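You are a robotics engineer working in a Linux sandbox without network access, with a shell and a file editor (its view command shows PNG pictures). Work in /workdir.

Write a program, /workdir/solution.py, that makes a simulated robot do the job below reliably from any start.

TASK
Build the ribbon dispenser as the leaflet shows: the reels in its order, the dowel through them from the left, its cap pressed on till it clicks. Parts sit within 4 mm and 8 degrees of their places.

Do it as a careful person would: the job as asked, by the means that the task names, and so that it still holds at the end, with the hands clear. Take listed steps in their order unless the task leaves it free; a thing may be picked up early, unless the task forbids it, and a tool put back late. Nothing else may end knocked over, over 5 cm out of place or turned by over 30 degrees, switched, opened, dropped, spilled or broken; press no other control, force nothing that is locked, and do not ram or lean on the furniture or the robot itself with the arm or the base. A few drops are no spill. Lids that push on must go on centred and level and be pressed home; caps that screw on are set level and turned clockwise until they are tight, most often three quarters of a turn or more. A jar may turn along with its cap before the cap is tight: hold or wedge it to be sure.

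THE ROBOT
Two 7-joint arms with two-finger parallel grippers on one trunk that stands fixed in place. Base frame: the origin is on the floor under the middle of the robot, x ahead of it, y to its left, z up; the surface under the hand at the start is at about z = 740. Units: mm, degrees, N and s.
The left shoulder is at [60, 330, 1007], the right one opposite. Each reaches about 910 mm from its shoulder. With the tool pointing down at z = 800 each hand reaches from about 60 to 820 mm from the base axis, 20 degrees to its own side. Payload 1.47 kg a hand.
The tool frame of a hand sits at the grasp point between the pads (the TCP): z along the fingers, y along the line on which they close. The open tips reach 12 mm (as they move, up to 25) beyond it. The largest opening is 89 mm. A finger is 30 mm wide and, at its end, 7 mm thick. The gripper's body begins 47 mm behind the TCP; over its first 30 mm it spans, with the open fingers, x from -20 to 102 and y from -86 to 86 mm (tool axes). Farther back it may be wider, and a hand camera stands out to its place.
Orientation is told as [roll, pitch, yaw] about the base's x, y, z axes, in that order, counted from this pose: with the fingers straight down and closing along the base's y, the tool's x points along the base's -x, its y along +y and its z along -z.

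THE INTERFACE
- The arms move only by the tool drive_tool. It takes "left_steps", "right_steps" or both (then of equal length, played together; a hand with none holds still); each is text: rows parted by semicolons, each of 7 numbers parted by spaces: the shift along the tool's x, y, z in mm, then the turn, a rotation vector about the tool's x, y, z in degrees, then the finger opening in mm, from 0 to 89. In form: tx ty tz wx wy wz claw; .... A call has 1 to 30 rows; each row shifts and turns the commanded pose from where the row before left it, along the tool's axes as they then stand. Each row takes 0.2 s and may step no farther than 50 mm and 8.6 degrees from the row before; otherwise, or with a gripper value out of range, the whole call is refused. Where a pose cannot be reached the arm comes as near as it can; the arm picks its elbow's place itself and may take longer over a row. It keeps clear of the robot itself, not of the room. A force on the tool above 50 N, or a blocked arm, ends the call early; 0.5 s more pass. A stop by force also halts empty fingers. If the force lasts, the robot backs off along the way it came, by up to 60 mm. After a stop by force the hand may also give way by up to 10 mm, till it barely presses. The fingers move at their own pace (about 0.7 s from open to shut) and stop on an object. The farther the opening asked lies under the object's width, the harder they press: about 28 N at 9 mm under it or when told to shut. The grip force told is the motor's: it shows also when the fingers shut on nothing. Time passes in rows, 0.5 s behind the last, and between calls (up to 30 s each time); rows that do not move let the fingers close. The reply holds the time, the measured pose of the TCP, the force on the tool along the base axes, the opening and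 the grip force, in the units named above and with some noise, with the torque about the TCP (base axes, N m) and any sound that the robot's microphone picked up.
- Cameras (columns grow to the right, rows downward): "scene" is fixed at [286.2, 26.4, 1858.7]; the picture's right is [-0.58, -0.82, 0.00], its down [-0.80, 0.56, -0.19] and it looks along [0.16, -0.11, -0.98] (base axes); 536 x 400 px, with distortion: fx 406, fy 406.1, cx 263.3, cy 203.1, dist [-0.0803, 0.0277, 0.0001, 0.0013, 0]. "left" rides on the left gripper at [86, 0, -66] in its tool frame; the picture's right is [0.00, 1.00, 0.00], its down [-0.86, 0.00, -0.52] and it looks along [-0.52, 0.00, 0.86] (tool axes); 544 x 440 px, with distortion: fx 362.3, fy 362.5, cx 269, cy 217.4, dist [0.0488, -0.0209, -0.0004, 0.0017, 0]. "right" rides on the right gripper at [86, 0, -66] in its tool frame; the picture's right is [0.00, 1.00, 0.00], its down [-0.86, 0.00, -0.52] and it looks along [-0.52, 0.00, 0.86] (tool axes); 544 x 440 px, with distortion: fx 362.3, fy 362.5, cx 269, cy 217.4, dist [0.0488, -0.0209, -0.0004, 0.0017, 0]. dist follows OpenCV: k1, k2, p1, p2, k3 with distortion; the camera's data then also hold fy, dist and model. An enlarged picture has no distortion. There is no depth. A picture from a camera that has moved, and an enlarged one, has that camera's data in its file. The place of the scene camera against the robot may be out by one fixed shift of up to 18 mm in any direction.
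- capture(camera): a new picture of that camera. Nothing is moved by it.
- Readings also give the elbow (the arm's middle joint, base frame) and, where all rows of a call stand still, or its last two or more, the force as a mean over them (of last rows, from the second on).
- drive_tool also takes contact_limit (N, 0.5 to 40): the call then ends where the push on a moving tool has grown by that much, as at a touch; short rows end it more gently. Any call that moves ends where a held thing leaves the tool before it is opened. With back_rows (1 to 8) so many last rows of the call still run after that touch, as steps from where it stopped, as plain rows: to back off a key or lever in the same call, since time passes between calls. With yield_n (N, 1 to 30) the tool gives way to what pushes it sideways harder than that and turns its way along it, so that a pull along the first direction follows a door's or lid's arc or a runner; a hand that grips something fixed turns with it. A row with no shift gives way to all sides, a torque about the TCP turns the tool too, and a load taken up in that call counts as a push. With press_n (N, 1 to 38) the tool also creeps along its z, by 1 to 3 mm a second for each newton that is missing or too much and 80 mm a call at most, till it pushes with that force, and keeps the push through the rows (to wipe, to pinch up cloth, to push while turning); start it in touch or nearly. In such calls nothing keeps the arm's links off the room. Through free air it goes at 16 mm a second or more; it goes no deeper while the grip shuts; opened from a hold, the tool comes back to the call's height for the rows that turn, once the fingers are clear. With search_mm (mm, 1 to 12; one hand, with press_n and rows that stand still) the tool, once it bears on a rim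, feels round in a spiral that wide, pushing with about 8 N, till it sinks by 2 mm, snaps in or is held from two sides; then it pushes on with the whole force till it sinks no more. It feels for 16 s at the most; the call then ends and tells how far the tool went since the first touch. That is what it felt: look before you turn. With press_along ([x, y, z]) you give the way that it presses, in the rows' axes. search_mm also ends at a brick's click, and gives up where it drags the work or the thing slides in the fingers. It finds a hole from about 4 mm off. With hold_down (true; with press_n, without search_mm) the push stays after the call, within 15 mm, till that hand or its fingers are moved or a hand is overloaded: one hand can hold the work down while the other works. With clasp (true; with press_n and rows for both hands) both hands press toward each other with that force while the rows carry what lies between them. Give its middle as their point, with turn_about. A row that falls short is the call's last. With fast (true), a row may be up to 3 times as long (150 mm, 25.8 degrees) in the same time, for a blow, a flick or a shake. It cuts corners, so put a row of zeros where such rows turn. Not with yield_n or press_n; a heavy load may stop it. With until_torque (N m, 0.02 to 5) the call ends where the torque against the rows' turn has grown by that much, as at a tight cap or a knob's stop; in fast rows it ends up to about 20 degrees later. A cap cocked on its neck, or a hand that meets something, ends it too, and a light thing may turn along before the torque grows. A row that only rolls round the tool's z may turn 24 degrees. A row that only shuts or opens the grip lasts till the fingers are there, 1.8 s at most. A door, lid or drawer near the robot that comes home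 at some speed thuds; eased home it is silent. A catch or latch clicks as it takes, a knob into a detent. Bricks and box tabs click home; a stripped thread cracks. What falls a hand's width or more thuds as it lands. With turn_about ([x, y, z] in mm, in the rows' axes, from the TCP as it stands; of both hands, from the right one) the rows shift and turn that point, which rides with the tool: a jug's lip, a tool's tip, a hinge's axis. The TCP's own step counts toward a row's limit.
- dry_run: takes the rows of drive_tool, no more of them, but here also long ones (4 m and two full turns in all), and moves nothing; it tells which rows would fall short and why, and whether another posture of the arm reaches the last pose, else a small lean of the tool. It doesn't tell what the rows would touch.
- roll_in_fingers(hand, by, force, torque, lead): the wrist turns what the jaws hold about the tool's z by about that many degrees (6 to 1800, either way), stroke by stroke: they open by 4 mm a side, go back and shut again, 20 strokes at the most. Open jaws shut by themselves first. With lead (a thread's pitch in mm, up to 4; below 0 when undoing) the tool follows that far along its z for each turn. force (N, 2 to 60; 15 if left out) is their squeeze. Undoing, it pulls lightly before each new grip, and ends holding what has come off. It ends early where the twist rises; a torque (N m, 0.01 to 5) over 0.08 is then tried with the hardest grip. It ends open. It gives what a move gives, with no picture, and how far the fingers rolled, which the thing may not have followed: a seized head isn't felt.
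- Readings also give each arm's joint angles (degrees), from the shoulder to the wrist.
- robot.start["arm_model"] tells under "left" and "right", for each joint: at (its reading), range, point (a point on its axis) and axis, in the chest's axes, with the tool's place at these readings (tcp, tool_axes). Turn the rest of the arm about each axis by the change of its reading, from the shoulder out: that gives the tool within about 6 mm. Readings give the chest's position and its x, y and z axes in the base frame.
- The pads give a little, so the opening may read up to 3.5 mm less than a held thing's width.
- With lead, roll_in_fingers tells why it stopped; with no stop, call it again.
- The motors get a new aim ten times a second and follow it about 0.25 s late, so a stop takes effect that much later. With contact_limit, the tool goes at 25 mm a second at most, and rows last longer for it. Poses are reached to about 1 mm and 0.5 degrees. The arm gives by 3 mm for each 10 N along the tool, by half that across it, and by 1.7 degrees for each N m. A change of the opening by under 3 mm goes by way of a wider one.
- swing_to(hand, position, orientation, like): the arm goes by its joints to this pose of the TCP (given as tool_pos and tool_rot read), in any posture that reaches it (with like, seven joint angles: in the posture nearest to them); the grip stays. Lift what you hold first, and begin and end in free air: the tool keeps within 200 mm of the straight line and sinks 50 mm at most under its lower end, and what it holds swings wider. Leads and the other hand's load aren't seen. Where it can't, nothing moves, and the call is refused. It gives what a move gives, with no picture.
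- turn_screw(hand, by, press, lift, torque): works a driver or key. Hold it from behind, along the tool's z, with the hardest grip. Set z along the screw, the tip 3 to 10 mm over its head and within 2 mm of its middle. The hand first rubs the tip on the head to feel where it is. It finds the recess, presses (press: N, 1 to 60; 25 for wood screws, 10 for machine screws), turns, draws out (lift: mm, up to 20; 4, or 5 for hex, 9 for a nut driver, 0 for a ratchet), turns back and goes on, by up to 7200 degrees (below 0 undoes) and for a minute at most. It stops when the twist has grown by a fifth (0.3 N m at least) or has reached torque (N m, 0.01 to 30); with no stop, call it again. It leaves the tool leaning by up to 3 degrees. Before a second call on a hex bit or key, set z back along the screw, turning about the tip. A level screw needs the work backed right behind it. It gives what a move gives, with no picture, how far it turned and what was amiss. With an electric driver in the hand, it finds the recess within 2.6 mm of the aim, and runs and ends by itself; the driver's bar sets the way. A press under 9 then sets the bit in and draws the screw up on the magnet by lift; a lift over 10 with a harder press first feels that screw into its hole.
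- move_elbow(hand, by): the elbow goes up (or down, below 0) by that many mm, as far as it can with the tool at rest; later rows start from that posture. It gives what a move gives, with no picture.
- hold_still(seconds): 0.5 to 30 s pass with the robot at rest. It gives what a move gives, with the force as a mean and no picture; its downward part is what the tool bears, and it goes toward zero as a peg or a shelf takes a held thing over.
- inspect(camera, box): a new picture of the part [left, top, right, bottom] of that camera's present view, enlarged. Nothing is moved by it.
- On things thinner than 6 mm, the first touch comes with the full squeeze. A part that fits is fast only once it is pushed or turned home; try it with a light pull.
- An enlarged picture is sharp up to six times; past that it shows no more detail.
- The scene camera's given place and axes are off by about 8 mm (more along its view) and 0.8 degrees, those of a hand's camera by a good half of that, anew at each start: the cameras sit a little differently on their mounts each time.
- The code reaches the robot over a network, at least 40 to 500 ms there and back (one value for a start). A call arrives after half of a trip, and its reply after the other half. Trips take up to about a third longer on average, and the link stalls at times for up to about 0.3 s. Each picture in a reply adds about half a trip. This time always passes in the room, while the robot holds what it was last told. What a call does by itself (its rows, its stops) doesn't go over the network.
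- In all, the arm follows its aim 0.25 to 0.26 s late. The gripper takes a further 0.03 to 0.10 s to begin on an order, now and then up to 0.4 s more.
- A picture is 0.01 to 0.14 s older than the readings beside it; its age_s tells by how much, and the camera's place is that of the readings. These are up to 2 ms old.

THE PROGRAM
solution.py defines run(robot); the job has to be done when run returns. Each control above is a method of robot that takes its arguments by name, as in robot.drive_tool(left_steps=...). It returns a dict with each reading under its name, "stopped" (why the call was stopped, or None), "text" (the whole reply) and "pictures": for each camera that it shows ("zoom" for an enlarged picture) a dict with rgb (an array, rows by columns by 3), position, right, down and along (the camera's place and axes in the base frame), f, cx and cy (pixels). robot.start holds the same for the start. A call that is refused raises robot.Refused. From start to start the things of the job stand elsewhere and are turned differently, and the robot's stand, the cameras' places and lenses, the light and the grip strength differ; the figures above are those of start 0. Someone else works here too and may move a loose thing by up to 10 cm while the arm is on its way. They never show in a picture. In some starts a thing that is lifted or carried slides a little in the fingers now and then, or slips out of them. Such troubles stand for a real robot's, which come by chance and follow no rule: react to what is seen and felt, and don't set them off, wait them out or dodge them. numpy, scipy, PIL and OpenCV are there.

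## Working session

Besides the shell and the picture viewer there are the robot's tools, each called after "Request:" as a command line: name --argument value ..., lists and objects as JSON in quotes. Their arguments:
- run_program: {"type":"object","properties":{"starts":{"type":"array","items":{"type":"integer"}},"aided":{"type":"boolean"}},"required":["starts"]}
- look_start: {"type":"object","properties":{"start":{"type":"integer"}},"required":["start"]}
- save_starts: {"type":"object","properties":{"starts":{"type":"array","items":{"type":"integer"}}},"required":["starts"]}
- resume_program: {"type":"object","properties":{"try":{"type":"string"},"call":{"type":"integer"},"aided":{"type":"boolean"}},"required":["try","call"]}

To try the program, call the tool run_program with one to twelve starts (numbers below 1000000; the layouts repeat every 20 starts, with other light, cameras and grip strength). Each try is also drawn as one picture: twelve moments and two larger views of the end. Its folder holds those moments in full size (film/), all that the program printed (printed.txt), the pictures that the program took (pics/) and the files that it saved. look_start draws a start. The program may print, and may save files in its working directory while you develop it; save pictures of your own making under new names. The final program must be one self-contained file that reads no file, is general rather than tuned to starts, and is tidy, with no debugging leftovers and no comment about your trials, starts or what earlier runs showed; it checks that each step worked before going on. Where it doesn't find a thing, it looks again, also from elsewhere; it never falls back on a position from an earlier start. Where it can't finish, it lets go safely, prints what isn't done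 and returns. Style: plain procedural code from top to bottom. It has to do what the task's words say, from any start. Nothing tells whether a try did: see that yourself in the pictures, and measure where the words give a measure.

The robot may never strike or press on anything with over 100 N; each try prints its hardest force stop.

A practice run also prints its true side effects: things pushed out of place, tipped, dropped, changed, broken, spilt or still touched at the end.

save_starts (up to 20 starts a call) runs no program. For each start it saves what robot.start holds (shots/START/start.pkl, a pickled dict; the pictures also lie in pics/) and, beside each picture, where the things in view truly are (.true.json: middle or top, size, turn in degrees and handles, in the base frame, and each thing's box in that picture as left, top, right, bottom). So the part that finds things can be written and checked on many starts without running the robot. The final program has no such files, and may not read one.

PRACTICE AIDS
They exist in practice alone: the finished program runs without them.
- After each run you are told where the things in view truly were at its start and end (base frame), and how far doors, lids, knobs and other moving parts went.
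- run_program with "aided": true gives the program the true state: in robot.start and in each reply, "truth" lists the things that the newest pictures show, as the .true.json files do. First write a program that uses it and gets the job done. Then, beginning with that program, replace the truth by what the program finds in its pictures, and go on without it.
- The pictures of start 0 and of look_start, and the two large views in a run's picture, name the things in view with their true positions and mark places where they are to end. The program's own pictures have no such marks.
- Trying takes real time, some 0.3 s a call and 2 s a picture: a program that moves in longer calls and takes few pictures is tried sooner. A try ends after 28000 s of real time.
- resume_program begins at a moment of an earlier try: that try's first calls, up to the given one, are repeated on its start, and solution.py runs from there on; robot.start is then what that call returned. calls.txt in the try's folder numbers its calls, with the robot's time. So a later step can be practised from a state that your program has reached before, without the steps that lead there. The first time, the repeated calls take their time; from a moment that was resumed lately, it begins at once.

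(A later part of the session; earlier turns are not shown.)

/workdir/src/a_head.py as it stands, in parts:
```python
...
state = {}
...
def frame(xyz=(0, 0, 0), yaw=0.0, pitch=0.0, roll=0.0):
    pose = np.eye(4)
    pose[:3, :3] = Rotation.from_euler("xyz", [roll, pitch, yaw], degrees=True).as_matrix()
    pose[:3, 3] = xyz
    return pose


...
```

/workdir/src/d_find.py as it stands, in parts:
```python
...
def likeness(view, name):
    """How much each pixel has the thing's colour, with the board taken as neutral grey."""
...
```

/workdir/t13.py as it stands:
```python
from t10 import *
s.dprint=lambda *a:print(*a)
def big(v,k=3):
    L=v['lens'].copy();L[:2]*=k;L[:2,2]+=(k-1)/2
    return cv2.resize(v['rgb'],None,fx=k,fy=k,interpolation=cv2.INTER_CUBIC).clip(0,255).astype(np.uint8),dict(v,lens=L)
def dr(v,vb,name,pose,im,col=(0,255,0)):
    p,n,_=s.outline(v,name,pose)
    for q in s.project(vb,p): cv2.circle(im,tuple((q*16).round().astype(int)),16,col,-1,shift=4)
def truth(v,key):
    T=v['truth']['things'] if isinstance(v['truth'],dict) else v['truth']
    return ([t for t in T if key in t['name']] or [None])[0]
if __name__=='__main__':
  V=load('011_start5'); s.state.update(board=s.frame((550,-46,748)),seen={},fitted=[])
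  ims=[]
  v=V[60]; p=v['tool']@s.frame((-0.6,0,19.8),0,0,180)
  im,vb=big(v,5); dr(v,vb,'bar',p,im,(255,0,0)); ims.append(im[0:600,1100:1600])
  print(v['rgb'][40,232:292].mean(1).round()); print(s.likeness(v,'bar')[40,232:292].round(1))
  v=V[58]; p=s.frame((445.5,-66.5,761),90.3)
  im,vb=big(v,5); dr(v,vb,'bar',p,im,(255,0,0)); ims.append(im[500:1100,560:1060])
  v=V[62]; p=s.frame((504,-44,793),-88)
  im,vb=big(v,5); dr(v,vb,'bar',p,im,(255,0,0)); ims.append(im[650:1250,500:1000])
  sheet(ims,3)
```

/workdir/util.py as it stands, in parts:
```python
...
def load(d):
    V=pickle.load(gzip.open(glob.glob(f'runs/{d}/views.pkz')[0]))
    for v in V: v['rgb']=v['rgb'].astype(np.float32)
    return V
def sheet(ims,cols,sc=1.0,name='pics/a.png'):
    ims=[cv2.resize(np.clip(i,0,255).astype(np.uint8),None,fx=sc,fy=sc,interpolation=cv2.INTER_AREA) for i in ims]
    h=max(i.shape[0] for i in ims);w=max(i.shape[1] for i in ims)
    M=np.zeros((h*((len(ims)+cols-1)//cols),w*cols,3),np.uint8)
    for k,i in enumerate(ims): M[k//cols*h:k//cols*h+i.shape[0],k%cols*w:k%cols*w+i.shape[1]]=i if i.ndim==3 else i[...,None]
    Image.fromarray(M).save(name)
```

Request:
run_program --starts '[1,3,4,6,7,9,10,11,12,13]' --aided true

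```text
start 1: the program ran to its end; ended at 270 s after 139 calls; force stops 0; side effects: none; picture: runs/012_start1/film.png
truly, at the start (base frame, mm): ribbon stand middle [474.0, -91.0, 774.0], turned 68.0 degrees; red satin reel middle [501.0, 261.0, 781.0], turned -180.0 degrees; orange satin reel middle [501.0, -262.0, 781.0], turned -180.0 degrees; yellow satin reel middle [501.0, 171.0, 781.0], turned -180.0 degrees; green satin reel middle [501.0, 306.0, 781.0], turned -180.0 degrees; blue satin reel middle [501.0, -307.0, 781.0], turned -180.0 degrees; purple satin reel middle [501.0, -217.0, 781.0], turned -180.0 degrees; pink satin reel middle [501.0, 216.0, 781.0], turned -180.0 degrees; long dowel middle [346.0, 211.0, 765.0], turned -86.0 degrees; guide bar middle [286.0, -32.0, 761.0], turned -90.0 degrees; dowel cap middle [346.0, -252.0, 764.0], turned -90.0 degrees; grey project board middle [391.0, -12.0, 757.0], turned -90.0 degrees; leaflet middle [715.0, -71.0, 873.0], turned -85.0 degrees
truly, at the end (base frame, mm): ribbon stand middle [377.0, -5.0, 774.0], turned -90.0 degrees; red satin reel middle [387.0, 65.0, 781.0], turned -179.0 degrees; orange satin reel middle [387.0, 41.0, 782.0], turned -179.0 degrees; yellow satin reel middle [501.0, 171.0, 781.0], turned -172.0 degrees; green satin reel middle [501.0, 306.0, 781.0], turned -172.0 degrees; blue satin reel middle [501.0, -307.0, 781.0], turned -172.0 degrees; purple satin reel middle [501.0, -217.0, 781.0], turned -172.0 degrees; pink satin reel middle [501.0, 216.0, 781.0], turned -172.0 degrees; long dowel middle [346.0, 211.0, 765.0], turned -86.0 degrees; guide bar middle [286.0, -32.0, 761.0], turned -90.0 degrees; dowel cap middle [346.0, -252.0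, 764.0], turned -90.0 degrees
206 Trouble: not at its place: orange
224 Trouble: the fingers met something on the way to the orange
236 Trouble: the fingers met something on the way to the orange
249 Trouble: the fingers met something on the way to the orange
263 Trouble: the fingers met something on the way to the orange
Not done: orange, yellow, green, blue, purple, pink, dowel, cap, bar

start 3: the program ran to its end; ended at 591 s after 291 calls; force stops 0; side effects: none; picture: runs/012_start3/film.png
truly, at the start (base frame, mm): ribbon stand middle [652.0, -63.0, 774.0], turned -152.0 degrees; red satin reel middle [713.0, 193.0, 781.0], turned -175.0 degrees; orange satin reel middle [715.0, -329.0, 781.0], turned -175.0 degrees; yellow satin reel middle [713.0, 103.0, 781.0], turned -175.0 degrees; green satin reel middle [712.0, 238.0, 781.0], turned -175.0 degrees; blue satin reel middle [715.0, -374.0, 781.0], turned -175.0 degrees; purple satin reel middle [715.0, -284.0, 781.0], turned -175.0 degrees; pink satin reel middle [713.0, 148.0, 781.0], turned -175.0 degrees; long dowel middle [558.0, 143.0, 765.0], turned -85.0 degrees; guide bar middle [499.0, -100.0, 761.0], turned -90.0 degrees; dowel cap middle [560.0, -320.0, 764.0], turned -90.0 degrees; grey project board middle [604.0, -80.0, 757.0], turned -90.0 degrees
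truly, at the end (base frame, mm): ribbon stand middle [585.0, -77.0, 774.0], turned -89.0 degrees; red satin reel middle [593.0, -6.0, 782.0], turned -179.0 degrees; orange satin reel middle [594.0, -30.0, 782.0], turned -179.0 degrees; yellow satin reel middle [594.0, -54.0, 782.0], turned -179.0 degrees; green satin reel middle [591.0, -77.0, 782.0], turned -178.0 degrees; blue satin reel middle [595.0, -99.0, 782.0], turned -178.0 degrees; purple satin reel middle [595.0, -123.0, 782.0], turned -178.0 degrees; pink satin reel middle [713.0, 127.0, 777.0], turned 85.0 degrees; long dowel middle [558.0, 143.0, 765.0], turned -86.0 degrees; guide bar middle [499.0, -100.0, 761.0], turned -90.0 degrees; dowel cap middle [560.0, -320.0, 764.0], turned -90.0 degrees
435 Trouble: the stand is out of reach
470 Trouble: the stand is out of reach
504 Trouble: the stand is out of reach
537 Trouble: the stand is out of reach
573 Trouble: the stand is out of reach
Not done: pink, dowel, cap, bar

start 4: the program ran to its end; ended at 617 s after 315 calls; force stops 0; side effects: none; picture: runs/012_start4/film.png
truly, at the start (base frame, mm): ribbon stand middle [592.0, -76.0, 774.0], turned -91.0 degrees; red satin reel middle [708.0, 284.0, 781.0], turned 179.0 degrees; orange satin reel middle [703.0, -238.0, 781.0], turned 179.0 degrees; yellow satin reel middle [707.0, 194.0, 781.0], turned 179.0 degrees; green satin reel middle [708.0, 329.0, 781.0], turned 179.0 degrees; blue satin reel middle [702.0, -283.0, 781.0], turned 179.0 degrees; purple satin reel middle [703.0, -193.0, 781.0], turned 179.0 degrees; pink satin reel middle [707.0, 239.0, 781.0], turned 179.0 degrees; long dowel middle [552.0, 236.0, 765.0], turned -86.0 degrees; guide bar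 middle [490.0, -6.0, 761.0], turned -91.0 degrees; dowel cap middle [548.0, -227.0, 764.0], turned -91.0 degrees
truly, at the end (base frame, mm): ribbon stand middle [581.0, -2.0, 774.0], turned -90.0 degrees; red satin reel middle [590.0, 68.0, 781.0], turned 180.0 degrees; orange satin reel middle [589.0, 45.0, 782.0], turned 179.0 degrees; yellow satin reel middle [590.0, 21.0, 782.0], turned 180.0 degrees; green satin reel middle [591.0, -2.0, 782.0], turned 180.0 degrees; blue satin reel middle [589.0, -26.0, 782.0], turned -180.0 degrees; purple satin reel middle [589.0, -50.0, 782.0], turned -180.0 degrees; pink satin reel middle [591.0, -73.0, 782.0], turned -179.0 degrees; long dowel middle [589.0, 3.0, 781.0], turned 0.0 degrees; guide bar middle [550.0, -1.0, 793.0], turned -90.0 degrees; dowel cap middle [589.0, -104.0, 781.0], turned 0.0 degrees
The dispenser is built.

start 6: the program ran to its end; ended at 734 s after 373 calls; force stops 0; side effects: none; picture: runs/012_start6/film.png
truly, at the start (base frame, mm): ribbon stand middle [682.0, -158.0, 774.0], turned 4.0 degrees; red satin reel middle [707.0, 230.0, 781.0], turned 179.0 degrees; orange satin reel middle [705.0, -293.0, 781.0], turned 179.0 degrees; yellow satin reel middle [707.0, 140.0, 781.0], turned 179.0 degrees; green satin reel middle [707.0, 275.0, 781.0], turned 179.0 degrees; blue satin reel middle [705.0, -338.0, 781.0], turned 179.0 degrees; purple satin reel middle [706.0, -248.0, 781.0], turned 179.0 degrees; pink satin reel middle [707.0, 185.0, 781.0], turned 179.0 degrees; long dowel middle [552.0, 181.0, 765.0], turned -86.0 degrees; guide bar middle [491.0, -62.0, 761.0], turned -90.0 degrees; dowel cap middle [551.0, -283.0, 764.0], turned -90.0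 degrees
truly, at the end (base frame, mm): ribbon stand middle [582.0, -38.0, 774.0], turned -90.0 degrees; red satin reel middle [591.0, 31.0, 781.0], turned 180.0 degrees; orange satin reel middle [590.0, 9.0, 782.0], turned 180.0 degrees; long dowel middle [589.0, -34.0, 781.0], turned 0.0 degrees
116 Trouble: the stand slipped out of the fingers
The dispenser is built.

start 7: the program ran to its end; ended at 687 s after 380 calls; force stops 0; side effects: none; picture: runs/012_start7/film.png
truly, at the start (base frame, mm): ribbon stand middle [461.0, -131.0, 774.0], turned 87.0 degrees; red satin reel middle [505.0, 170.0, 781.0], turned -176.0 degrees; orange satin reel middle [513.0, -353.0, 781.0], turned -176.0 degrees; yellow satin reel middle [506.0, 80.0, 781.0], turned -176.0 degrees; green satin reel middle [504.0, 215.0, 781.0], turned -176.0 degrees; blue satin reel middle [514.0, -398.0, 781.0], turned -176.0 degrees; purple satin reel middle [513.0, -308.0, 781.0], turned -176.0 degrees; pink satin reel middle [506.0, 125.0, 781.0], turned -176.0 degrees; long dowel middle [351.0, 118.0, 765.0], turned -85.0 degrees; guide bar middle [295.0, -126.0, 761.0], turned -89.0 degrees; dowel cap middle [358.0, -346.0, 764.0], turned -89.0 degrees; grey project board middle [399.0, -104.0, 757.0], turned -89.0 degrees
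truly, at the end (base frame, mm): ribbon stand middle [383.0, -98.0, 774.0], turned -87.0 degrees; red satin reel middle [387.0, -28.0, 782.0], turned -176.0 degrees; orange satin reel middle [388.0, -50.0, 782.0], turned -176.0 degrees; yellow satin reel middle [390.0, -73.0, 782.0], turned -177.0 degrees; green satin reel middle [392.0, -98.0, 781.0], turned -177.0 degrees; blue satin reel middle [391.0, -122.0, 782.0], turned -177.0 degrees; purple satin reel middle [392.0, -144.0, 782.0], turned -176.0 degrees; pink satin reel middle [395.0, -169.0, 782.0], turned -176.0 degrees; long dowel middle [390.0, -94.0, 781.0], turned 3.0 degrees; guide bar middle [351.0, -100.0, 793.0], turned -87.0 degrees; dowel cap middle [396.0, -200.0, 781.0], turned 4.0 degrees; grey project board middle [399.0, -104.0, 757.0], turned -89.0 degrees
120 Trouble: the stand slipped out of the fingers
170 Trouble: not at its place: red
The dispenser is built.

start 9: the program ran to its end; ended at 735 s after 323 calls; force stops 0; side effects: none; picture: runs/012_start9/film.png
truly, at the start (base frame, mm): ribbon stand middle [620.0, -44.0, 774.0], turned -93.0 degrees; red satin reel middle [602.0, 161.0, 781.0], turned -174.0 degrees; orange satin reel middle [607.0, -361.0, 781.0], turned -174.0 degrees; yellow satin reel middle [603.0, 71.0, 781.0], turned -174.0 degrees; green satin reel middle [602.0, 206.0, 781.0], turned -174.0 degrees; blue satin reel middle [607.0, -406.0, 781.0], turned -174.0 degrees; purple satin reel middle [607.0, -316.0, 781.0], turned -174.0 degrees; pink satin reel middle [603.0, 116.0, 781.0], turned -174.0 degrees; long dowel middle [448.0, 110.0, 765.0], turned -85.0 degrees; guide bar middle [390.0, -133.0, 761.0], turned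 -89.0 degrees; dowel cap middle [452.0, -353.0, 764.0], turned -89.0 degrees; grey project board middle [495.0, -112.0, 757.0], turned -89.0 degrees
truly, at the end (base frame, mm): ribbon stand middle [481.0, -107.0, 774.0], turned -88.0 degrees; red satin reel middle [486.0, -37.0, 782.0], turned -178.0 degrees; orange satin reel middle [488.0, -59.0, 782.0], turned -178.0 degrees; yellow satin reel middle [488.0, -83.0, 781.0], turned -178.0 degrees; green satin reel middle [490.0, -107.0, 781.0], turned -178.0 degrees; blue satin reel middle [489.0, -130.0, 782.0], turned -177.0 degrees; purple satin reel middle [491.0, -154.0, 782.0], turned -178.0 degrees; pink satin reel middle [492.0, -178.0, 781.0], turned -178.0 degrees; long dowel middle [488.0, -103.0, 781.0], turned 2.0 degrees; guide bar middle [448.0, -106.0, 799.0], turned -88.0 degrees; dowel cap middle [491.0, -209.0, 781.0], turned 3.0 degrees; grey project board middle [495.0, -112.0, 757.0], turned -89.0 degrees
The dispenser is built.

start 10: the program ran to its end; ended at 849 s after 406 calls; force stops 0; side effects: none; picture: runs/012_start10/film.png
truly, at the start (base frame, mm): ribbon stand middle [664.0, -49.0, 774.0], turned -83.0 degrees; red satin reel middle [654.0, 264.0, 781.0], turned -178.0 degrees; orange satin reel middle [652.0, -259.0, 781.0], turned -178.0 degrees; yellow satin reel middle [654.0, 174.0, 781.0], turned -178.0 degrees; green satin reel middle [654.0, 309.0, 781.0], turned -178.0 degrees; blue satin reel middle [652.0, -304.0, 781.0], turned -178.0 degrees; purple satin reel middle [652.0, -214.0, 781.0], turned -178.0 degrees; pink satin reel middle [654.0, 219.0, 781.0], turned -178.0 degrees; long dowel middle [499.0, 215.0, 765.0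], turned -86.0 degrees; guide bar middle [438.0, -28.0, 761.0], turned -90.0 degrees; dowel cap middle [497.0, -249.0, 764.0], turned -90.0 degrees; grey project board middle [543.0, -8.0, 757.0], turned -90.0 degrees
truly, at the end (base frame, mm): ribbon stand middle [533.0, 2.0, 774.0], turned -92.0 degrees; red satin reel middle [543.0, 71.0, 782.0], turned 178.0 degrees; orange satin reel middle [542.0, 47.0, 781.0], turned 179.0 degrees; yellow satin reel middle [543.0, 25.0, 782.0], turned 179.0 degrees; green satin reel middle [542.0, 0.0, 781.0], turned 178.0 degrees; blue satin reel middle [540.0, -23.0, 782.0], turned 178.0 degrees; purple satin reel middle [539.0, -46.0, 782.0], turned 180.0 degrees; pink satin reel middle [538.0, -70.0, 782.0], turned 179.0 degrees; long dowel middle [540.0, 5.0, 781.0], turned -2.0 degrees; guide bar middle [501.0, 3.0, 793.0], turned -92.0 degrees
122 Trouble: the fingers missed the stand
770 Trouble: the guide bar doesn't go into the notches
The dispenser is built.

start 11: the program ran to its end; ended at 679 s after 311 calls; force stops 0; side effects: none; picture: runs/012_start11/film.png
truly, at the start (base frame, mm): ribbon stand middle [517.0, 8.0, 774.0], turned 76.0 degrees; red satin reel middle [555.0, 251.0, 781.0], turned -174.0 degrees; orange satin reel middle [561.0, -272.0, 781.0], turned -174.0 degrees; yellow satin reel middle [556.0, 161.0, 781.0], turned -174.0 degrees; green satin reel middle [554.0, 296.0, 781.0], turned -174.0 degrees; blue satin reel middle [561.0, -317.0, 781.0], turned -174.0 degrees; purple satin reel middle [560.0, -227.0, 781.0], turned -174.0 degrees; pink satin reel middle [555.0, 206.0, 781.0], turned -174.0 degrees; long dowel middle [400.0, 199.0,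 765.0], turned -85.0 degrees; guide bar middle [343.0, -44.0, 761.0], turned -89.0 degrees; dowel cap middle [406.0, -264.0, 764.0], turned -89.0 degrees; grey project board middle [448.0, -23.0, 757.0], turned -89.0 degrees
truly, at the end (base frame, mm): ribbon stand middle [437.0, -23.0, 774.0], turned -88.0 degrees; red satin reel middle [442.0, 46.0, 782.0], turned -178.0 degrees; orange satin reel middle [442.0, 23.0, 782.0], turned -177.0 degrees; yellow satin reel middle [445.0, 1.0, 781.0], turned -178.0 degrees; green satin reel middle [445.0, -24.0, 782.0], turned -178.0 degrees; blue satin reel middle [445.0, -46.0, 782.0], turned -177.0 degrees; purple satin reel middle [448.0, -71.0, 782.0], turned -178.0 degrees; pink satin reel middle [449.0, -95.0, 781.0], turned -178.0 degrees; long dowel middle [444.0, -19.0, 781.0], turned 5.0 degrees; guide bar middle [405.0, -24.0, 793.0], turned -88.0 degrees; dowel cap middle [448.0, -125.0, 781.0], turned 3.0 degrees
The dispenser is built.

start 12: the program ran to its end; ended at 614 s after 342 calls; force stops 0; side effects: none; picture: runs/012_start12/film.png
truly, at the start (base frame, mm): ribbon stand middle [495.0, -106.0, 774.0], turned -171.0 degrees; red satin reel middle [557.0, 272.0, 781.0], turned 179.0 degrees; orange satin reel middle [556.0, -251.0, 781.0], turned 179.0 degrees; yellow satin reel middle [557.0, 182.0, 781.0], turned 179.0 degrees; green satin reel middle [557.0, 317.0, 781.0], turned 179.0 degrees; blue satin reel middle [556.0, -296.0, 781.0], turned 179.0 degrees; purple satin reel middle [556.0, -206.0, 781.0], turned 179.0 degrees; pink satin reel middle [557.0, 227.0, 781.0], turned 179.0 degrees; long dowel middle [402.0, 222.0, 765.0], turned -86.0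 degrees; guide bar middle [341.0, -20.0, 761.0], turned -90.0 degrees; dowel cap middle [401.0, -241.0, 764.0], turned -90.0 degrees; grey project board middle [447.0, 0.0, 757.0], turned -90.0 degrees; leaflet middle [786.0, -14.0, 873.0], turned -86.0 degrees
truly, at the end (base frame, mm): ribbon stand middle [435.0, -4.0, 774.0], turned -89.0 degrees; red satin reel middle [443.0, 66.0, 781.0], turned -180.0 degrees; orange satin reel middle [443.0, 43.0, 781.0], turned -179.0 degrees; yellow satin reel middle [443.0, 19.0, 781.0], turned -179.0 degrees; green satin reel middle [443.0, -5.0, 781.0], turned -180.0 degrees; blue satin reel middle [444.0, -28.0, 782.0], turned -179.0 degrees; purple satin reel middle [445.0, -51.0, 782.0], turned -179.0 degrees; pink satin reel middle [445.0, -75.0, 781.0], turned -179.0 degrees; long dowel middle [442.0, 0.0, 781.0], turned 1.0 degrees; guide bar middle [403.0, -4.0, 793.0], turned -89.0 degrees; dowel cap middle [443.0, -106.0, 781.0], turned 1.0 degrees
The dispenser is built.

start 13: the program ran to its end; ended at 807 s after 428 calls; force stops 0; side effects: none; picture: runs/012_start13/film.png
truly, at the start (base frame, mm): ribbon stand middle [524.0, -163.0, 774.0], turned 163.0 degrees; red satin reel middle [558.0, 191.0, 781.0], turned -180.0 degrees; orange satin reel middle [558.0, -331.0, 781.0], turned -180.0 degrees; yellow satin reel middle [558.0, 101.0, 781.0], turned -180.0 degrees; green satin reel middle [558.0, 236.0, 781.0], turned -180.0 degrees; blue satin reel middle [558.0, -376.0, 781.0], turned -180.0 degrees; purple satin reel middle [558.0, -286.0, 781.0], turned -180.0 degrees; pink satin reel middle [558.0, 146.0, 781.0], turned -180.0 degrees; long dowel middle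 [403.0, 142.0, 765.0], turned -86.0 degrees; guide bar middle [343.0, -101.0, 761.0], turned -90.0 degrees; dowel cap middle [403.0, -322.0, 764.0], turned -90.0 degrees; grey project board middle [448.0, -81.0, 757.0], turned -90.0 degrees; leaflet middle [829.0, 22.0, 873.0], turned -105.0 degrees
truly, at the end (base frame, mm): ribbon stand middle [435.0, -80.0, 774.0], turned -90.0 degrees; red satin reel middle [443.0, -11.0, 782.0], turned 180.0 degrees; orange satin reel middle [444.0, -34.0, 781.0], turned 180.0 degrees; yellow satin reel middle [443.0, -57.0, 781.0], turned 180.0 degrees; green satin reel middle [444.0, -81.0, 781.0], turned -1.0 degrees; blue satin reel middle [440.0, -103.0, 782.0], turned -180.0 degrees; purple satin reel middle [442.0, -128.0, 782.0], turned 180.0 degrees; pink satin reel middle [443.0, -151.0, 781.0], turned 180.0 degrees; long dowel middle [442.0, -76.0, 781.0], turned 0.0 degrees; guide bar middle [402.0, -50.0, 786.0], turned -90.0 degrees; dowel cap middle [441.0, -183.0, 781.0], turned 0.0 degrees; grey project board middle [448.0, -81.0, 757.0], turned -90.0 degrees
277 Trouble: the green slipped out of the fingers
735 Trouble: not at its place: bar
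763 Trouble: the fingers met something on the way to the bar
782 Trouble: the fingers met something on the way to the bar
799 Trouble: the fingers met something on the way to the bar
Not done: bar
```

```bash
cd /workdir; for k in 4 6 7 9 10 11 12 13; do echo == $k; grep -E "^(held bar|again bar|touch|rubbed|bar |seated bar|TROUBLE)" runs/012_start$k/log.txt | cut -c1-62 | tr '\n' ';' | tr -s ' '; echo; done
```

```text
== 4
again bar 0.99 [-0.6 0.2 -0.7 -0. 0.3 -0. ] ([489.6, -6.2, ;held bar 0.64 [-0.4 -0.5 -2.6 0. -2.6 0. ];touch [ 0.5 0.2 2.2 -0.2 0.3 0.3];rubbed [ 1. 0.7 3.1 -0.1 0.9 -0.1];bar [ 0.9 0.6 1.2 -0. 0.2 0. ];seated bar 0.66 [-0.5 -1.1 -1. 0. 0. -0. ];
== 6
TROUBLE the stand slipped out of the fingers;again bar 1.0 [-0.2 -0.1 -0.2 -0. -0.1 -0. ] ([491.0, -62.5, ;held bar 0.73 [-1.6 0. 1.1 -0. -3.1 -0. ];touch [-0.6 1.6 -2.1 0.1 0.1 -0.2];rubbed [1.7 0.2 3.8 0.2 1.1 0.3];bar [ 1.2 0.7 1.3 -0.1 -0. 0.1];seated bar 0.55 [-0.4 -0.6 -1.3 0. 0.1 -0.2];
== 7
TROUBLE the stand slipped out of the fingers;TROUBLE not at its place: red;again bar 0.99 [-0.4 -0.1 -1.1 -0. 0.5 -0. ] ([295.1, -126.7;held bar 0.95 [ 0.3 -0.3 6.5 0. 3.8 -0. ];touch [ 3. -1.3 -4.4 -0.2 -0.5 -0.1];rubbed [ 2. 1.7 4. -0.1 0.9 0.3];bar [ 2.1 1.3 3.9 -0.1 0.9 0.3];held bar 0.86 [ 0.7 0.2 1.9 0. 2.2 -0. ];touch [-1.9 0.1 0.3 0.1 -0.4 0.3];rubbed [ 0.7 -0.3 3.1 0.2 1. 0.5];bar [ 1.4 1. -0.6 -0. -0.4 -0.4];seated bar 0.59 [-0.1 -1.2 -1.3 0. 0.2 -0. ];
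== 9
again bar 0.99 [-0.5 -0.2 -0.1 -0. -0.2 -0. ] ([389.6, -133.5;held bar 0.73 [-1.1 -0.1 -3.9 0. -3.8 -0. ];touch [ 0.1 -1.1 2.5 0. 0.4 -0.2];rubbed [0.8 1. 5.6 0.1 1.2 0.2];bar [0.6 1.5 5.5 0.1 1. 0.2];held bar 0.65 [-0.2 -0.2 -6.4 -0. -0.7 -0. ];touch [ 0.5 0. 4.2 0.1 -0. 0.1];rubbed [ 2.1 -0.1 3.9 -0.2 1.1 0.2];bar [ 1.9 -0. 3.8 0.1 0.9 0.3];held bar 0.72 [ 1.1 -0. -4.6 -0. -2.3 -0. ];touch [ 1. -1.5 10.2 -0.1 0.1 -0.3];rubbed [2.2 0.7 4.1 0.2 1. 0.3];bar [ 0.2 -0. 0.2 -0.2 -0.2 -0.2];seated bar 0.94 [-1.1 -2.1 -2.4 -0. 0.3 0.8];
== 10
TROUBLE the fingers missed the stand;again bar 0.99 [-0.3 0. -0.8 0. 0.6 -0. ] ([438.1, -28.7,;held bar 0.82 [-1.2 0.4 1.7 -0. -1.1 -0. ];touch [-0.7 -0.9 -3.7 0.1 0.3 0.1];rubbed [ 1.1 -0.4 4.6 0.1 0.8 -0.1];bar [ 1. -0.2 4.3 0.2 0.8 -0.1];held bar 0.81 [-0.1 0.1 0.7 -0. -3.2 0. ];touch [ 0.3 -0.3 -1.2 0.1 0.4 -0.1];rubbed [ 0.8 -1. 3.9 -0.3 0.5 0.2];bar [ 1.8 -0.9 3.6 -0.1 0.2 0.2];held bar 0.61 [ 1.6 0.2 -3.2 0. 0.9 0. ];touch [ 0.2 -1.2 3.1 -0.2 -0.2 0.2];rubbed [ 1.3 -1.1 4.1 -0.2 0.9 -0.1];bar [ 0.9 -0.8 3.8 -0. 0.6 0. ];TROUBLE the guide bar doesn't go into the notches;again bar 0.99 [-0.8 -0.2 -0.3 0. -0.7 -0. ] ([437.6, -27.9,;held bar 0.91 [-1.3 0.3 1.6 -0. -1.9 -0. ];touch [ 0.3 0. -2.5 -0.4 0.5 -0.1];rubbed [ 1.4 0.1 2.8 -0.1 0.7 0.1];bar [ 1.8 -0.1 2.7 -0. 0.5 0.2];seated bar 0.61 [-0.6 -1.8 -1.2 0. 0.3 -0. ];
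== 11
again bar 1.0 [-0.6 -0.4 0.3 0. -0.5 -0. ] ([343.7, -45.0, ;held bar 0.7 [-0. 0.1 1.8 0. 0.8 -0. ];touch [ 0.5 -1.4 -0.3 -0. -0.6 -0.1];rubbed [ 0.9 0.2 3.2 -0.3 1. 0.5];bar [ 1.1 -0. 1.3 0. 0.3 -0.2];seated bar 0.54 [-0.2 -1.3 -1.2 0. 0.3 -0.3];
== 12
again bar 0.97 [ 0.2 -0.3 1. -0. -0.6 -0.1] ([341.5, -19.7,;held bar 0.82 [-0.9 -0.2 -0.9 -0. -2.8 0. ];touch [-0.2 0.6 1.4 -0.1 0.3 0.2];rubbed [ 1. -0.6 3.7 0.2 1. 0.1];bar [ 0. 0.1 0.9 -0.4 0.2 0.1];seated bar 0.73 [ 0.2 -0.8 -1.1 -0. -0.2 -0.1];
== 13
TROUBLE the green slipped out of the fingers;again bar 0.82 [ 4.4 -0. -0.6 0. -0.9 0. ] ([343.2, -135.2;held bar 0.66 [ 5. -0.4 1.2 0. -2.2 0. ];touch [ 0.7 -1.3 -1.9 -0.1 -0.3 -0.1];rubbed [ 0.3 1.2 3.7 -0.2 0.9 -0. ];bar [ 0.6 1.1 1.9 -0.1 0.3 0.1];seated bar 0.61 [-0.4 0.3 -1. 0. -0.2 2.3];seated bar 0.65 [ 1.1 0.4 -0.4 -0. -1.1 2.1];TROUBLE not at its place: bar;again bar 0.73 [-5.4 -0.1 7.3 -0. -4.1 -0.3] ([401.3, -39.2,;TROUBLE the fingers met something on the way to the bar;again bar 0.83 [-4.4 -0.2 7.3 0. -6.7 -0.2] ([401.6, -45.3,;TROUBLE the fingers met something on the way to the bar;again bar 0.95 [-2.3 -0. 5.4 -0. -3.4 0. ] ([401.6, -48.2,;TROUBLE the fingers met something on the way to the bar;
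```

```bash
cd /workdir; for k in 6 7 10 13; do echo == $k; grep -m1 -B5 TROUBLE runs/012_start$k/log.txt | cut -c1-260; done; echo == 1; grep -m1 -B14 TROUBLE runs/012_start1/log.txt | cut -c1-120
```

```text
== 6
    r 107.3 [595.7, -163.9, 845.5] [-0.2, 0.3, -85.9] F [0.4, -0.4, -0.4] g 34.0 0.1 q [37, 27, -22, 104, 13, 52, -86]  
    r 110.5 [595.7, -166.0, 800.1] [0.4, 0.0, -86.4] F [0.1, 0.4, 0.0] g 34.0 0.2 q [37, 31, -23, 106, 16, 45, -87]  
    r 111.7 [596.8, -164.2, 800.1] [-0.1, -0.2, -86.4] F [0.1, -0.5, -0.4] g 34.0 0.1 q [37, 32, -22, 105, 16, 46, -87]  
    r 113.3 [596.9, -164.2, 800.0] [-0.1, -0.2, -86.3] F [0.3, -0.2, 0.1] g 9.9 27.7 q [37, 32, -22, 105, 16, 46, -87]  
    r 115.5 [576.7, -110.8, 869.7] [-0.2, 0.3, -104.8] F [0.0, 2.0, -0.2] g 0.2 23.0 q [44, 25, -24, 103, 13, 55, -61] stopped in row 8 (right hand): the held thing left the tool; the commanded pose is now the measured one 
TROUBLE the stand slipped out of the fingers
== 7
    l 109.8 [464.2, -44.7, 800.2] [-0.2, 0.3, 177.0] F [-0.5, 0.9, 0.1] g 33.4 0.0 q [15, 32, 31, 108, -23, 46, 55]  
    l 110.8 [464.3, -43.4, 800.1] [0.3, -0.3, 177.0] F [0.4, 0.0, 0.6] g 33.4 0.1 q [14, 32, 32, 108, -22, 46, 54]  
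    l 111.7 [465.4, -44.7, 801.3] [-0.1, 0.3, 177.0] F [-0.3, 0.0, 0.2] g 33.4 0.0 q [15, 32, 31, 108, -23, 46, 55]  
    l 113.1 [465.5, -44.8, 801.3] [-0.1, 0.3, 177.2] F [0.5, 0.2, 0.6] g 9.9 28.6 q [15, 32, 31, 108, -23, 46, 55]  
    l 119.6 [387.1, -182.4, 824.6] [-0.1, -0.1, 1.5] F [-0.8, 2.6, 14.7] g 0.0 11.3 q [15, 53, 59, 89, -48, 66, -94]  
TROUBLE the stand slipped out of the fingers
== 10
    l 114.1 [654.6, 38.4, 845.8] [0.1, -0.1, -173.1] F [-0.4, 0.2, -0.3] g 34.6 0.1 q [20, 46, 10, 71, -8, 64, 37]  
    l 117.3 [653.0, 37.1, 800.7] [0.0, 0.5, -173.1] F [-0.6, 0.1, 0.2] g 34.6 0.0 q [20, 48, 10, 74, -9, 58, 38]  
    l 118.4 [655.2, 37.0, 800.1] [0.1, -0.2, -173.6] F [0.0, 0.4, 0.3] g 34.6 0.0 q [20, 49, 10, 72, -8, 59, 37]  
    l 119.9 [655.1, 37.0, 800.0] [0.1, -0.2, -173.6] F [-1.2, 0.2, -0.1] g 0.0 20.4 q [20, 49, 10, 72, -8, 59, 37]  
    l 121.5 [655.1, 37.1, 800.0] [0.0, -0.2, -173.6] F [-0.1, -0.3, 0.0] g 33.9 0.1 q [20, 49, 10, 72, -8, 59, 37]  
TROUBLE the fingers missed the stand
== 13
    l 269.0 [545.5, 236.6, 819.8] [-0.1, 15.1, 179.9] F [-0.3, 0.7, -0.2] g 35.2 0.0 q [16, 11, -4, 136, -7, 18, 18]  
    l 270.1 [546.8, 235.2, 820.8] [-0.1, 15.1, 179.9] F [0.1, 0.4, -0.2] g 35.2 0.0 q [16, 11, -4, 136, -7, 18, 18]  
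    l 271.3 [546.7, 235.3, 820.8] [-0.1, 15.1, 179.9] F [0.1, 0.9, 0.4] g 18.1 28.0 q [16, 11, -4, 136, -7, 18, 18]  
    l 273.1 [547.8, 236.5, 866.8] [-0.1, 15.1, 179.9] F [-0.2, 0.3, 0.1] g 18.1 28.0 q [15, 5, -4, 134, -6, 26, 17]  
    l 276.6 [377.8, -81.5, 916.7] [-0.1, 19.9, -180.0] F [-0.7, -0.4, -0.5] g 0.0 20.4 q [37, 7, 22, 122, -28, 45, 77] stopped in row 14 (left hand): the held thing left the tool; the commanded pose is now the measured one 
TROUBLE the green slipped out of the fingers
== 1
    r 194.4 [384.0, 39.8, 849.4] [-0.1, -0.2, -179.8] F [0.0, -0.6, -0.2] g 18.2 26.5 q [21, 15, 29, 121, -10, 46, 55]  
    r 195.4 [382.7, 39.7, 849.5] [0.4, 0.3, -179.8] F [0.8, -0.5, 0.0] g 18.2 25.6 q [21, 15, 29, 121, -10, 46, 56]  
    r 197.6 [383.3, 39.6, 834.1] [-0.1, 0.3, 179.7] F [0.8, 0.1, -0.6] g 18.2 25.8 q [22, 16, 28, 122, -11, 44, 57]  
above [-0.  -0.1  0.9  0.1  0.3  0.5]
    r 198.8 [383.1, 39.7, 834.2] [-0.1, -0.2, 179.7] F [-0.7, -0.4, 0.2] g 22.6 0.0 q [21, 16, 28, 122, -11, 44, 57]  
    r 200.8 [382.9, 40.0, 880.0] [-0.2, -0.1, -179.9] F [0.5, 0.3, -0.1] g 22.6 0.0 q [20, 11, 30, 120, -7, 50, 54]  
    r 203.0 [322.5, -5.8, 917.4] [-0.1, 19.8, 180.0] F [-0.1, -0.3, 0.3] g 88.1 0.1 q [23, -16, 34, 144, -12, 39, 65]  
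    picture 21 right
find stand 0.88 ([376.5, -4.9, 748.0], [0.0, 0.0, -89.9])
seated red 0.98 [-0.7  1.1  0.4 -0.  -0.1 -0. ]
seated orange 0.25 [ 0.3  0.9 -0.3  0.   1.   1.2]
    r 205.6 [326.5, 12.3, 942.9] [-0.1, 20.2, 160.0] F [0.7, -0.7, 0.5] g 88.1 0.0 q [18, -10, 41, 132, -17, 53, 89]  
    picture 22 right
seated orange 0.39 [-0.2  0.8  0.8  0.  -0.8  1.1]
TROUBLE not at its place: orange
```

```bash
cd /workdir; rm -f pics/a.png; grep -A8 -m1 TROUBLE runs/012_start13/log.txt | grep -E "picture|find"; grep -B8 -A6 "not at its place: red" runs/012_start7/log.txt | grep -E "picture|find|seated|above|held"; grep -E "picture|bar" runs/012_start13/log.txt | tail -42 | head -20| cut -c1-90;  python3 -c "
from t13 import *
A=load('012_start1');B=load('012_start9');s.state.update(board=s.frame((391,-12,748)),seen={},fitted=[])
sheet([A[21]['rgb'],s.likeness(A[21],'orange')*255,B[-1]['rgb'],B[-2]['rgb']],2)"
```

```text
    picture 28 right
find green 0.0 ([391.1, -81.7, 877.9], [-4.9, -0.1, 90.3])
    picture 17 left
find stand 0.94 ([384.2, -94.9, 748.0], [0.0, 0.0, -88.3])
seated red 0.89 [-3.6  1.8  7.1 -0.  -8.8 -0.6]
    picture 18 left
seated red 0.69 [-3.5  1.7  4.1 -0.  -7.4 -0.2]
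    picture 19 left
find red 0.8 ([391.9, -23.2, 786.1], [0.0, -7.4, -89.1])
    picture 46 left
    picture 47 left
    picture 48 left
    picture 49 left
    picture 50 right
    picture 51 right
    picture 52 right
    picture 53 right
    picture 54 right
    picture 55 right
    picture 56 right
    picture 57 right
    picture 58 right
    picture 59 right
find bar 0.8 ([343.2, -139.6, 761.0], [0.0, 0.0, 89.9])
    picture 60 right
again bar 0.82 [ 4.4 -0.  -0.6  0.  -0.9  0. ] ([343.2, -135.2, 760.4], [0.0, -0.9, 89.9])
    picture 61 right
held bar 0.66 [ 5.  -0.4  1.2  0.  -2.2  0. ]
bar [ 0.6  1.1  1.9 -0.1  0.3  0.1]
```

View /workdir/pics/a.png

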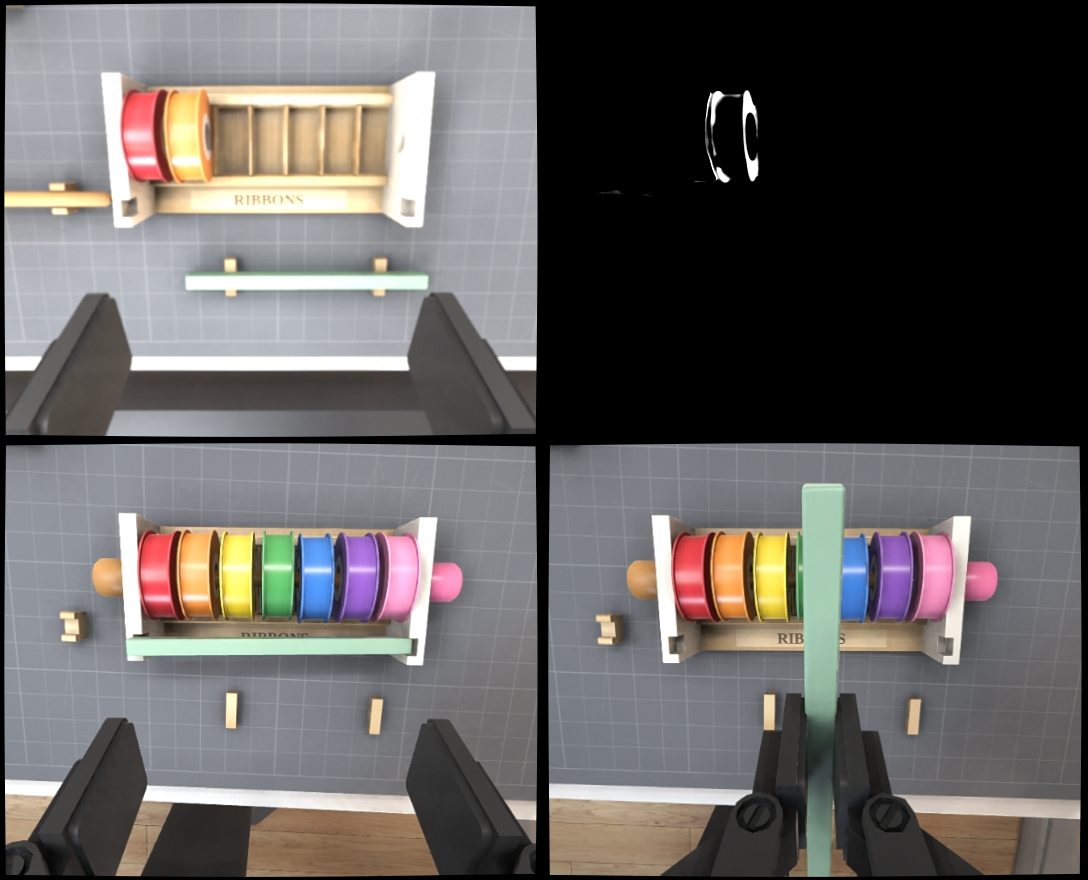

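```bash
cd /workdir; rm -f pics/a.png; python3 -c "
from t13 import *
A=load('012_start13');B=load('012_start3');C=load('012_start7')
last=None
for i,v in enumerate(A):
    t=truth(v,'guide bar'); g=truth(v,'green')
    c=(t and (t['centre'],t['yaw'],t['tilt']))
    if c and c!=last: print(i,v['t'],'bar',c); last=c
    if 27<=i<=31: print(i,g and (g['centre'],g['yaw'],g['tilt']))
last=None
for i,v in enumerate(B):
    t=truth(v,'pink'); c=(t and (t['centre'],t['yaw'],t['tilt']))
    if c and c!=last and v['gap']>20: print(i,v['t'],'pink',c); last=c
sheet([A[28]['rgb'],A[29]['rgb'],A[59]['rgb'],A[62]['rgb'],B[-3]['rgb'],C[17]['rgb']],3,.9)"; tail -12 runs/012_start3/log.txt | cut -c1-150
```

```text
0 10.3 bar ([343.0, -101.0, 761.0], -90.0, 0)
27 ([558.0, 236.0, 781.0], -173.0, 90)
28 ([540.0, 35.0, 776.0], 6.0, 90)
29 ([540.0, 35.0, 776.0], 6.0, 90)
30 ([540.0, 35.0, 776.0], 6.0, 90)
31 ([540.0, 35.0, 776.0], 6.0, 90)
61 697.5 bar ([414.0, -79.0, 903.0], 180.0, 15)
62 731.5 bar ([402.0, -50.0, 786.0], -90.0, 19)
0 9.9 pink ([713.0, 148.0, 781.0], -175.0, 90)
13 134.9 pink ([713.0, 148.0, 781.0], -174.0, 90)
17 184.6 pink ([713.0, 148.0, 781.0], -175.0, 90)
21 228.8 pink ([713.0, 148.0, 781.0], -172.0, 90)
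25 276.5 pink ([713.0, 148.0, 781.0], -173.0, 90)
29 319.0 pink ([713.0, 148.0, 781.0], -175.0, 90)
33 363.5 pink ([713.0, 148.0, 781.0], -171.0, 90)
37 407.4 pink ([713.0, 148.0, 781.0], -169.0, 90)
41 452.2 pink ([711.0, 149.0, 781.0], -179.0, 90)
44 486.3 pink ([711.0, 149.0, 781.0], -177.0, 90)
47 520.3 pink ([711.0, 147.0, 781.0], -169.0, 90)
50 553.1 pink ([711.0, 148.0, 781.0], 179.0, 90)
    l 573.3 [529.0, -78.3, 917.6] [-0.4, 19.7, -179.9] F [-0.4, 0.4, -0.1] g 18.5 28.2 q [56, 23, -12, 101, -14, 44, 54]  
    picture 52 left
find stand 0.95 ([585.3, -77.6, 748.0], [0.0, 0.0, -89.6])
held pink 0.58 [-1.7  0.1  1.1 -0.  -0.   0. ]
TROUBLE the stand is out of reach
    l 577.4 [702.7, 143.5, 868.1] [0.6, 15.7, -179.8] F [0.1, 0.4, -0.1] g 18.5 27.5 q [27, 35, -12, 91, 4, 40, 15]  
    l 580.4 [704.2, 149.4, 835.2] [0.3, 15.4, -179.8] F [-0.3, -0.4, 0.3] g 18.5 28.4 q [26, 38, -12, 92, 5, 36, 15] stopped in row 11 (left hand): th
    l 581.8 [704.2, 149.4, 835.2] [0.3, 15.4, -179.8] F [-0.5, -0.4, -0.6] g 35.2 0.2 q [26, 38, -12, 92, 5, 36, 15]  
    l 583.8 [706.1, 147.9, 881.4] [0.3, 15.4, -179.8] F [0.0, 0.6, 0.1] g 35.2 0.1 q [27, 34, -12, 90, 4, 42, 15]  
    l 585.4 [706.0, 147.9, 881.2] [0.3, 15.4, -179.8] F [0.2, -0.4, 1.6] g 88.7 0.0 q [27, 34, -12, 90, 4, 42, 15]  
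    r 586.6 [382.0, -429.2, 999.4] [0.1, 0.1, 179.9] F [0.1, -0.5, 0.0] g 88.8 0.1 q [33, -38, -40, 136, -24, 76, 6]  
    l 590.8 [379.6, 434.4, 998.5] [0.0, -0.4, 179.8] F [0.0, -0.5, -0.2] g 88.7 0.1 q [12, -30, -25, 137, -13, 72, -6]  
```

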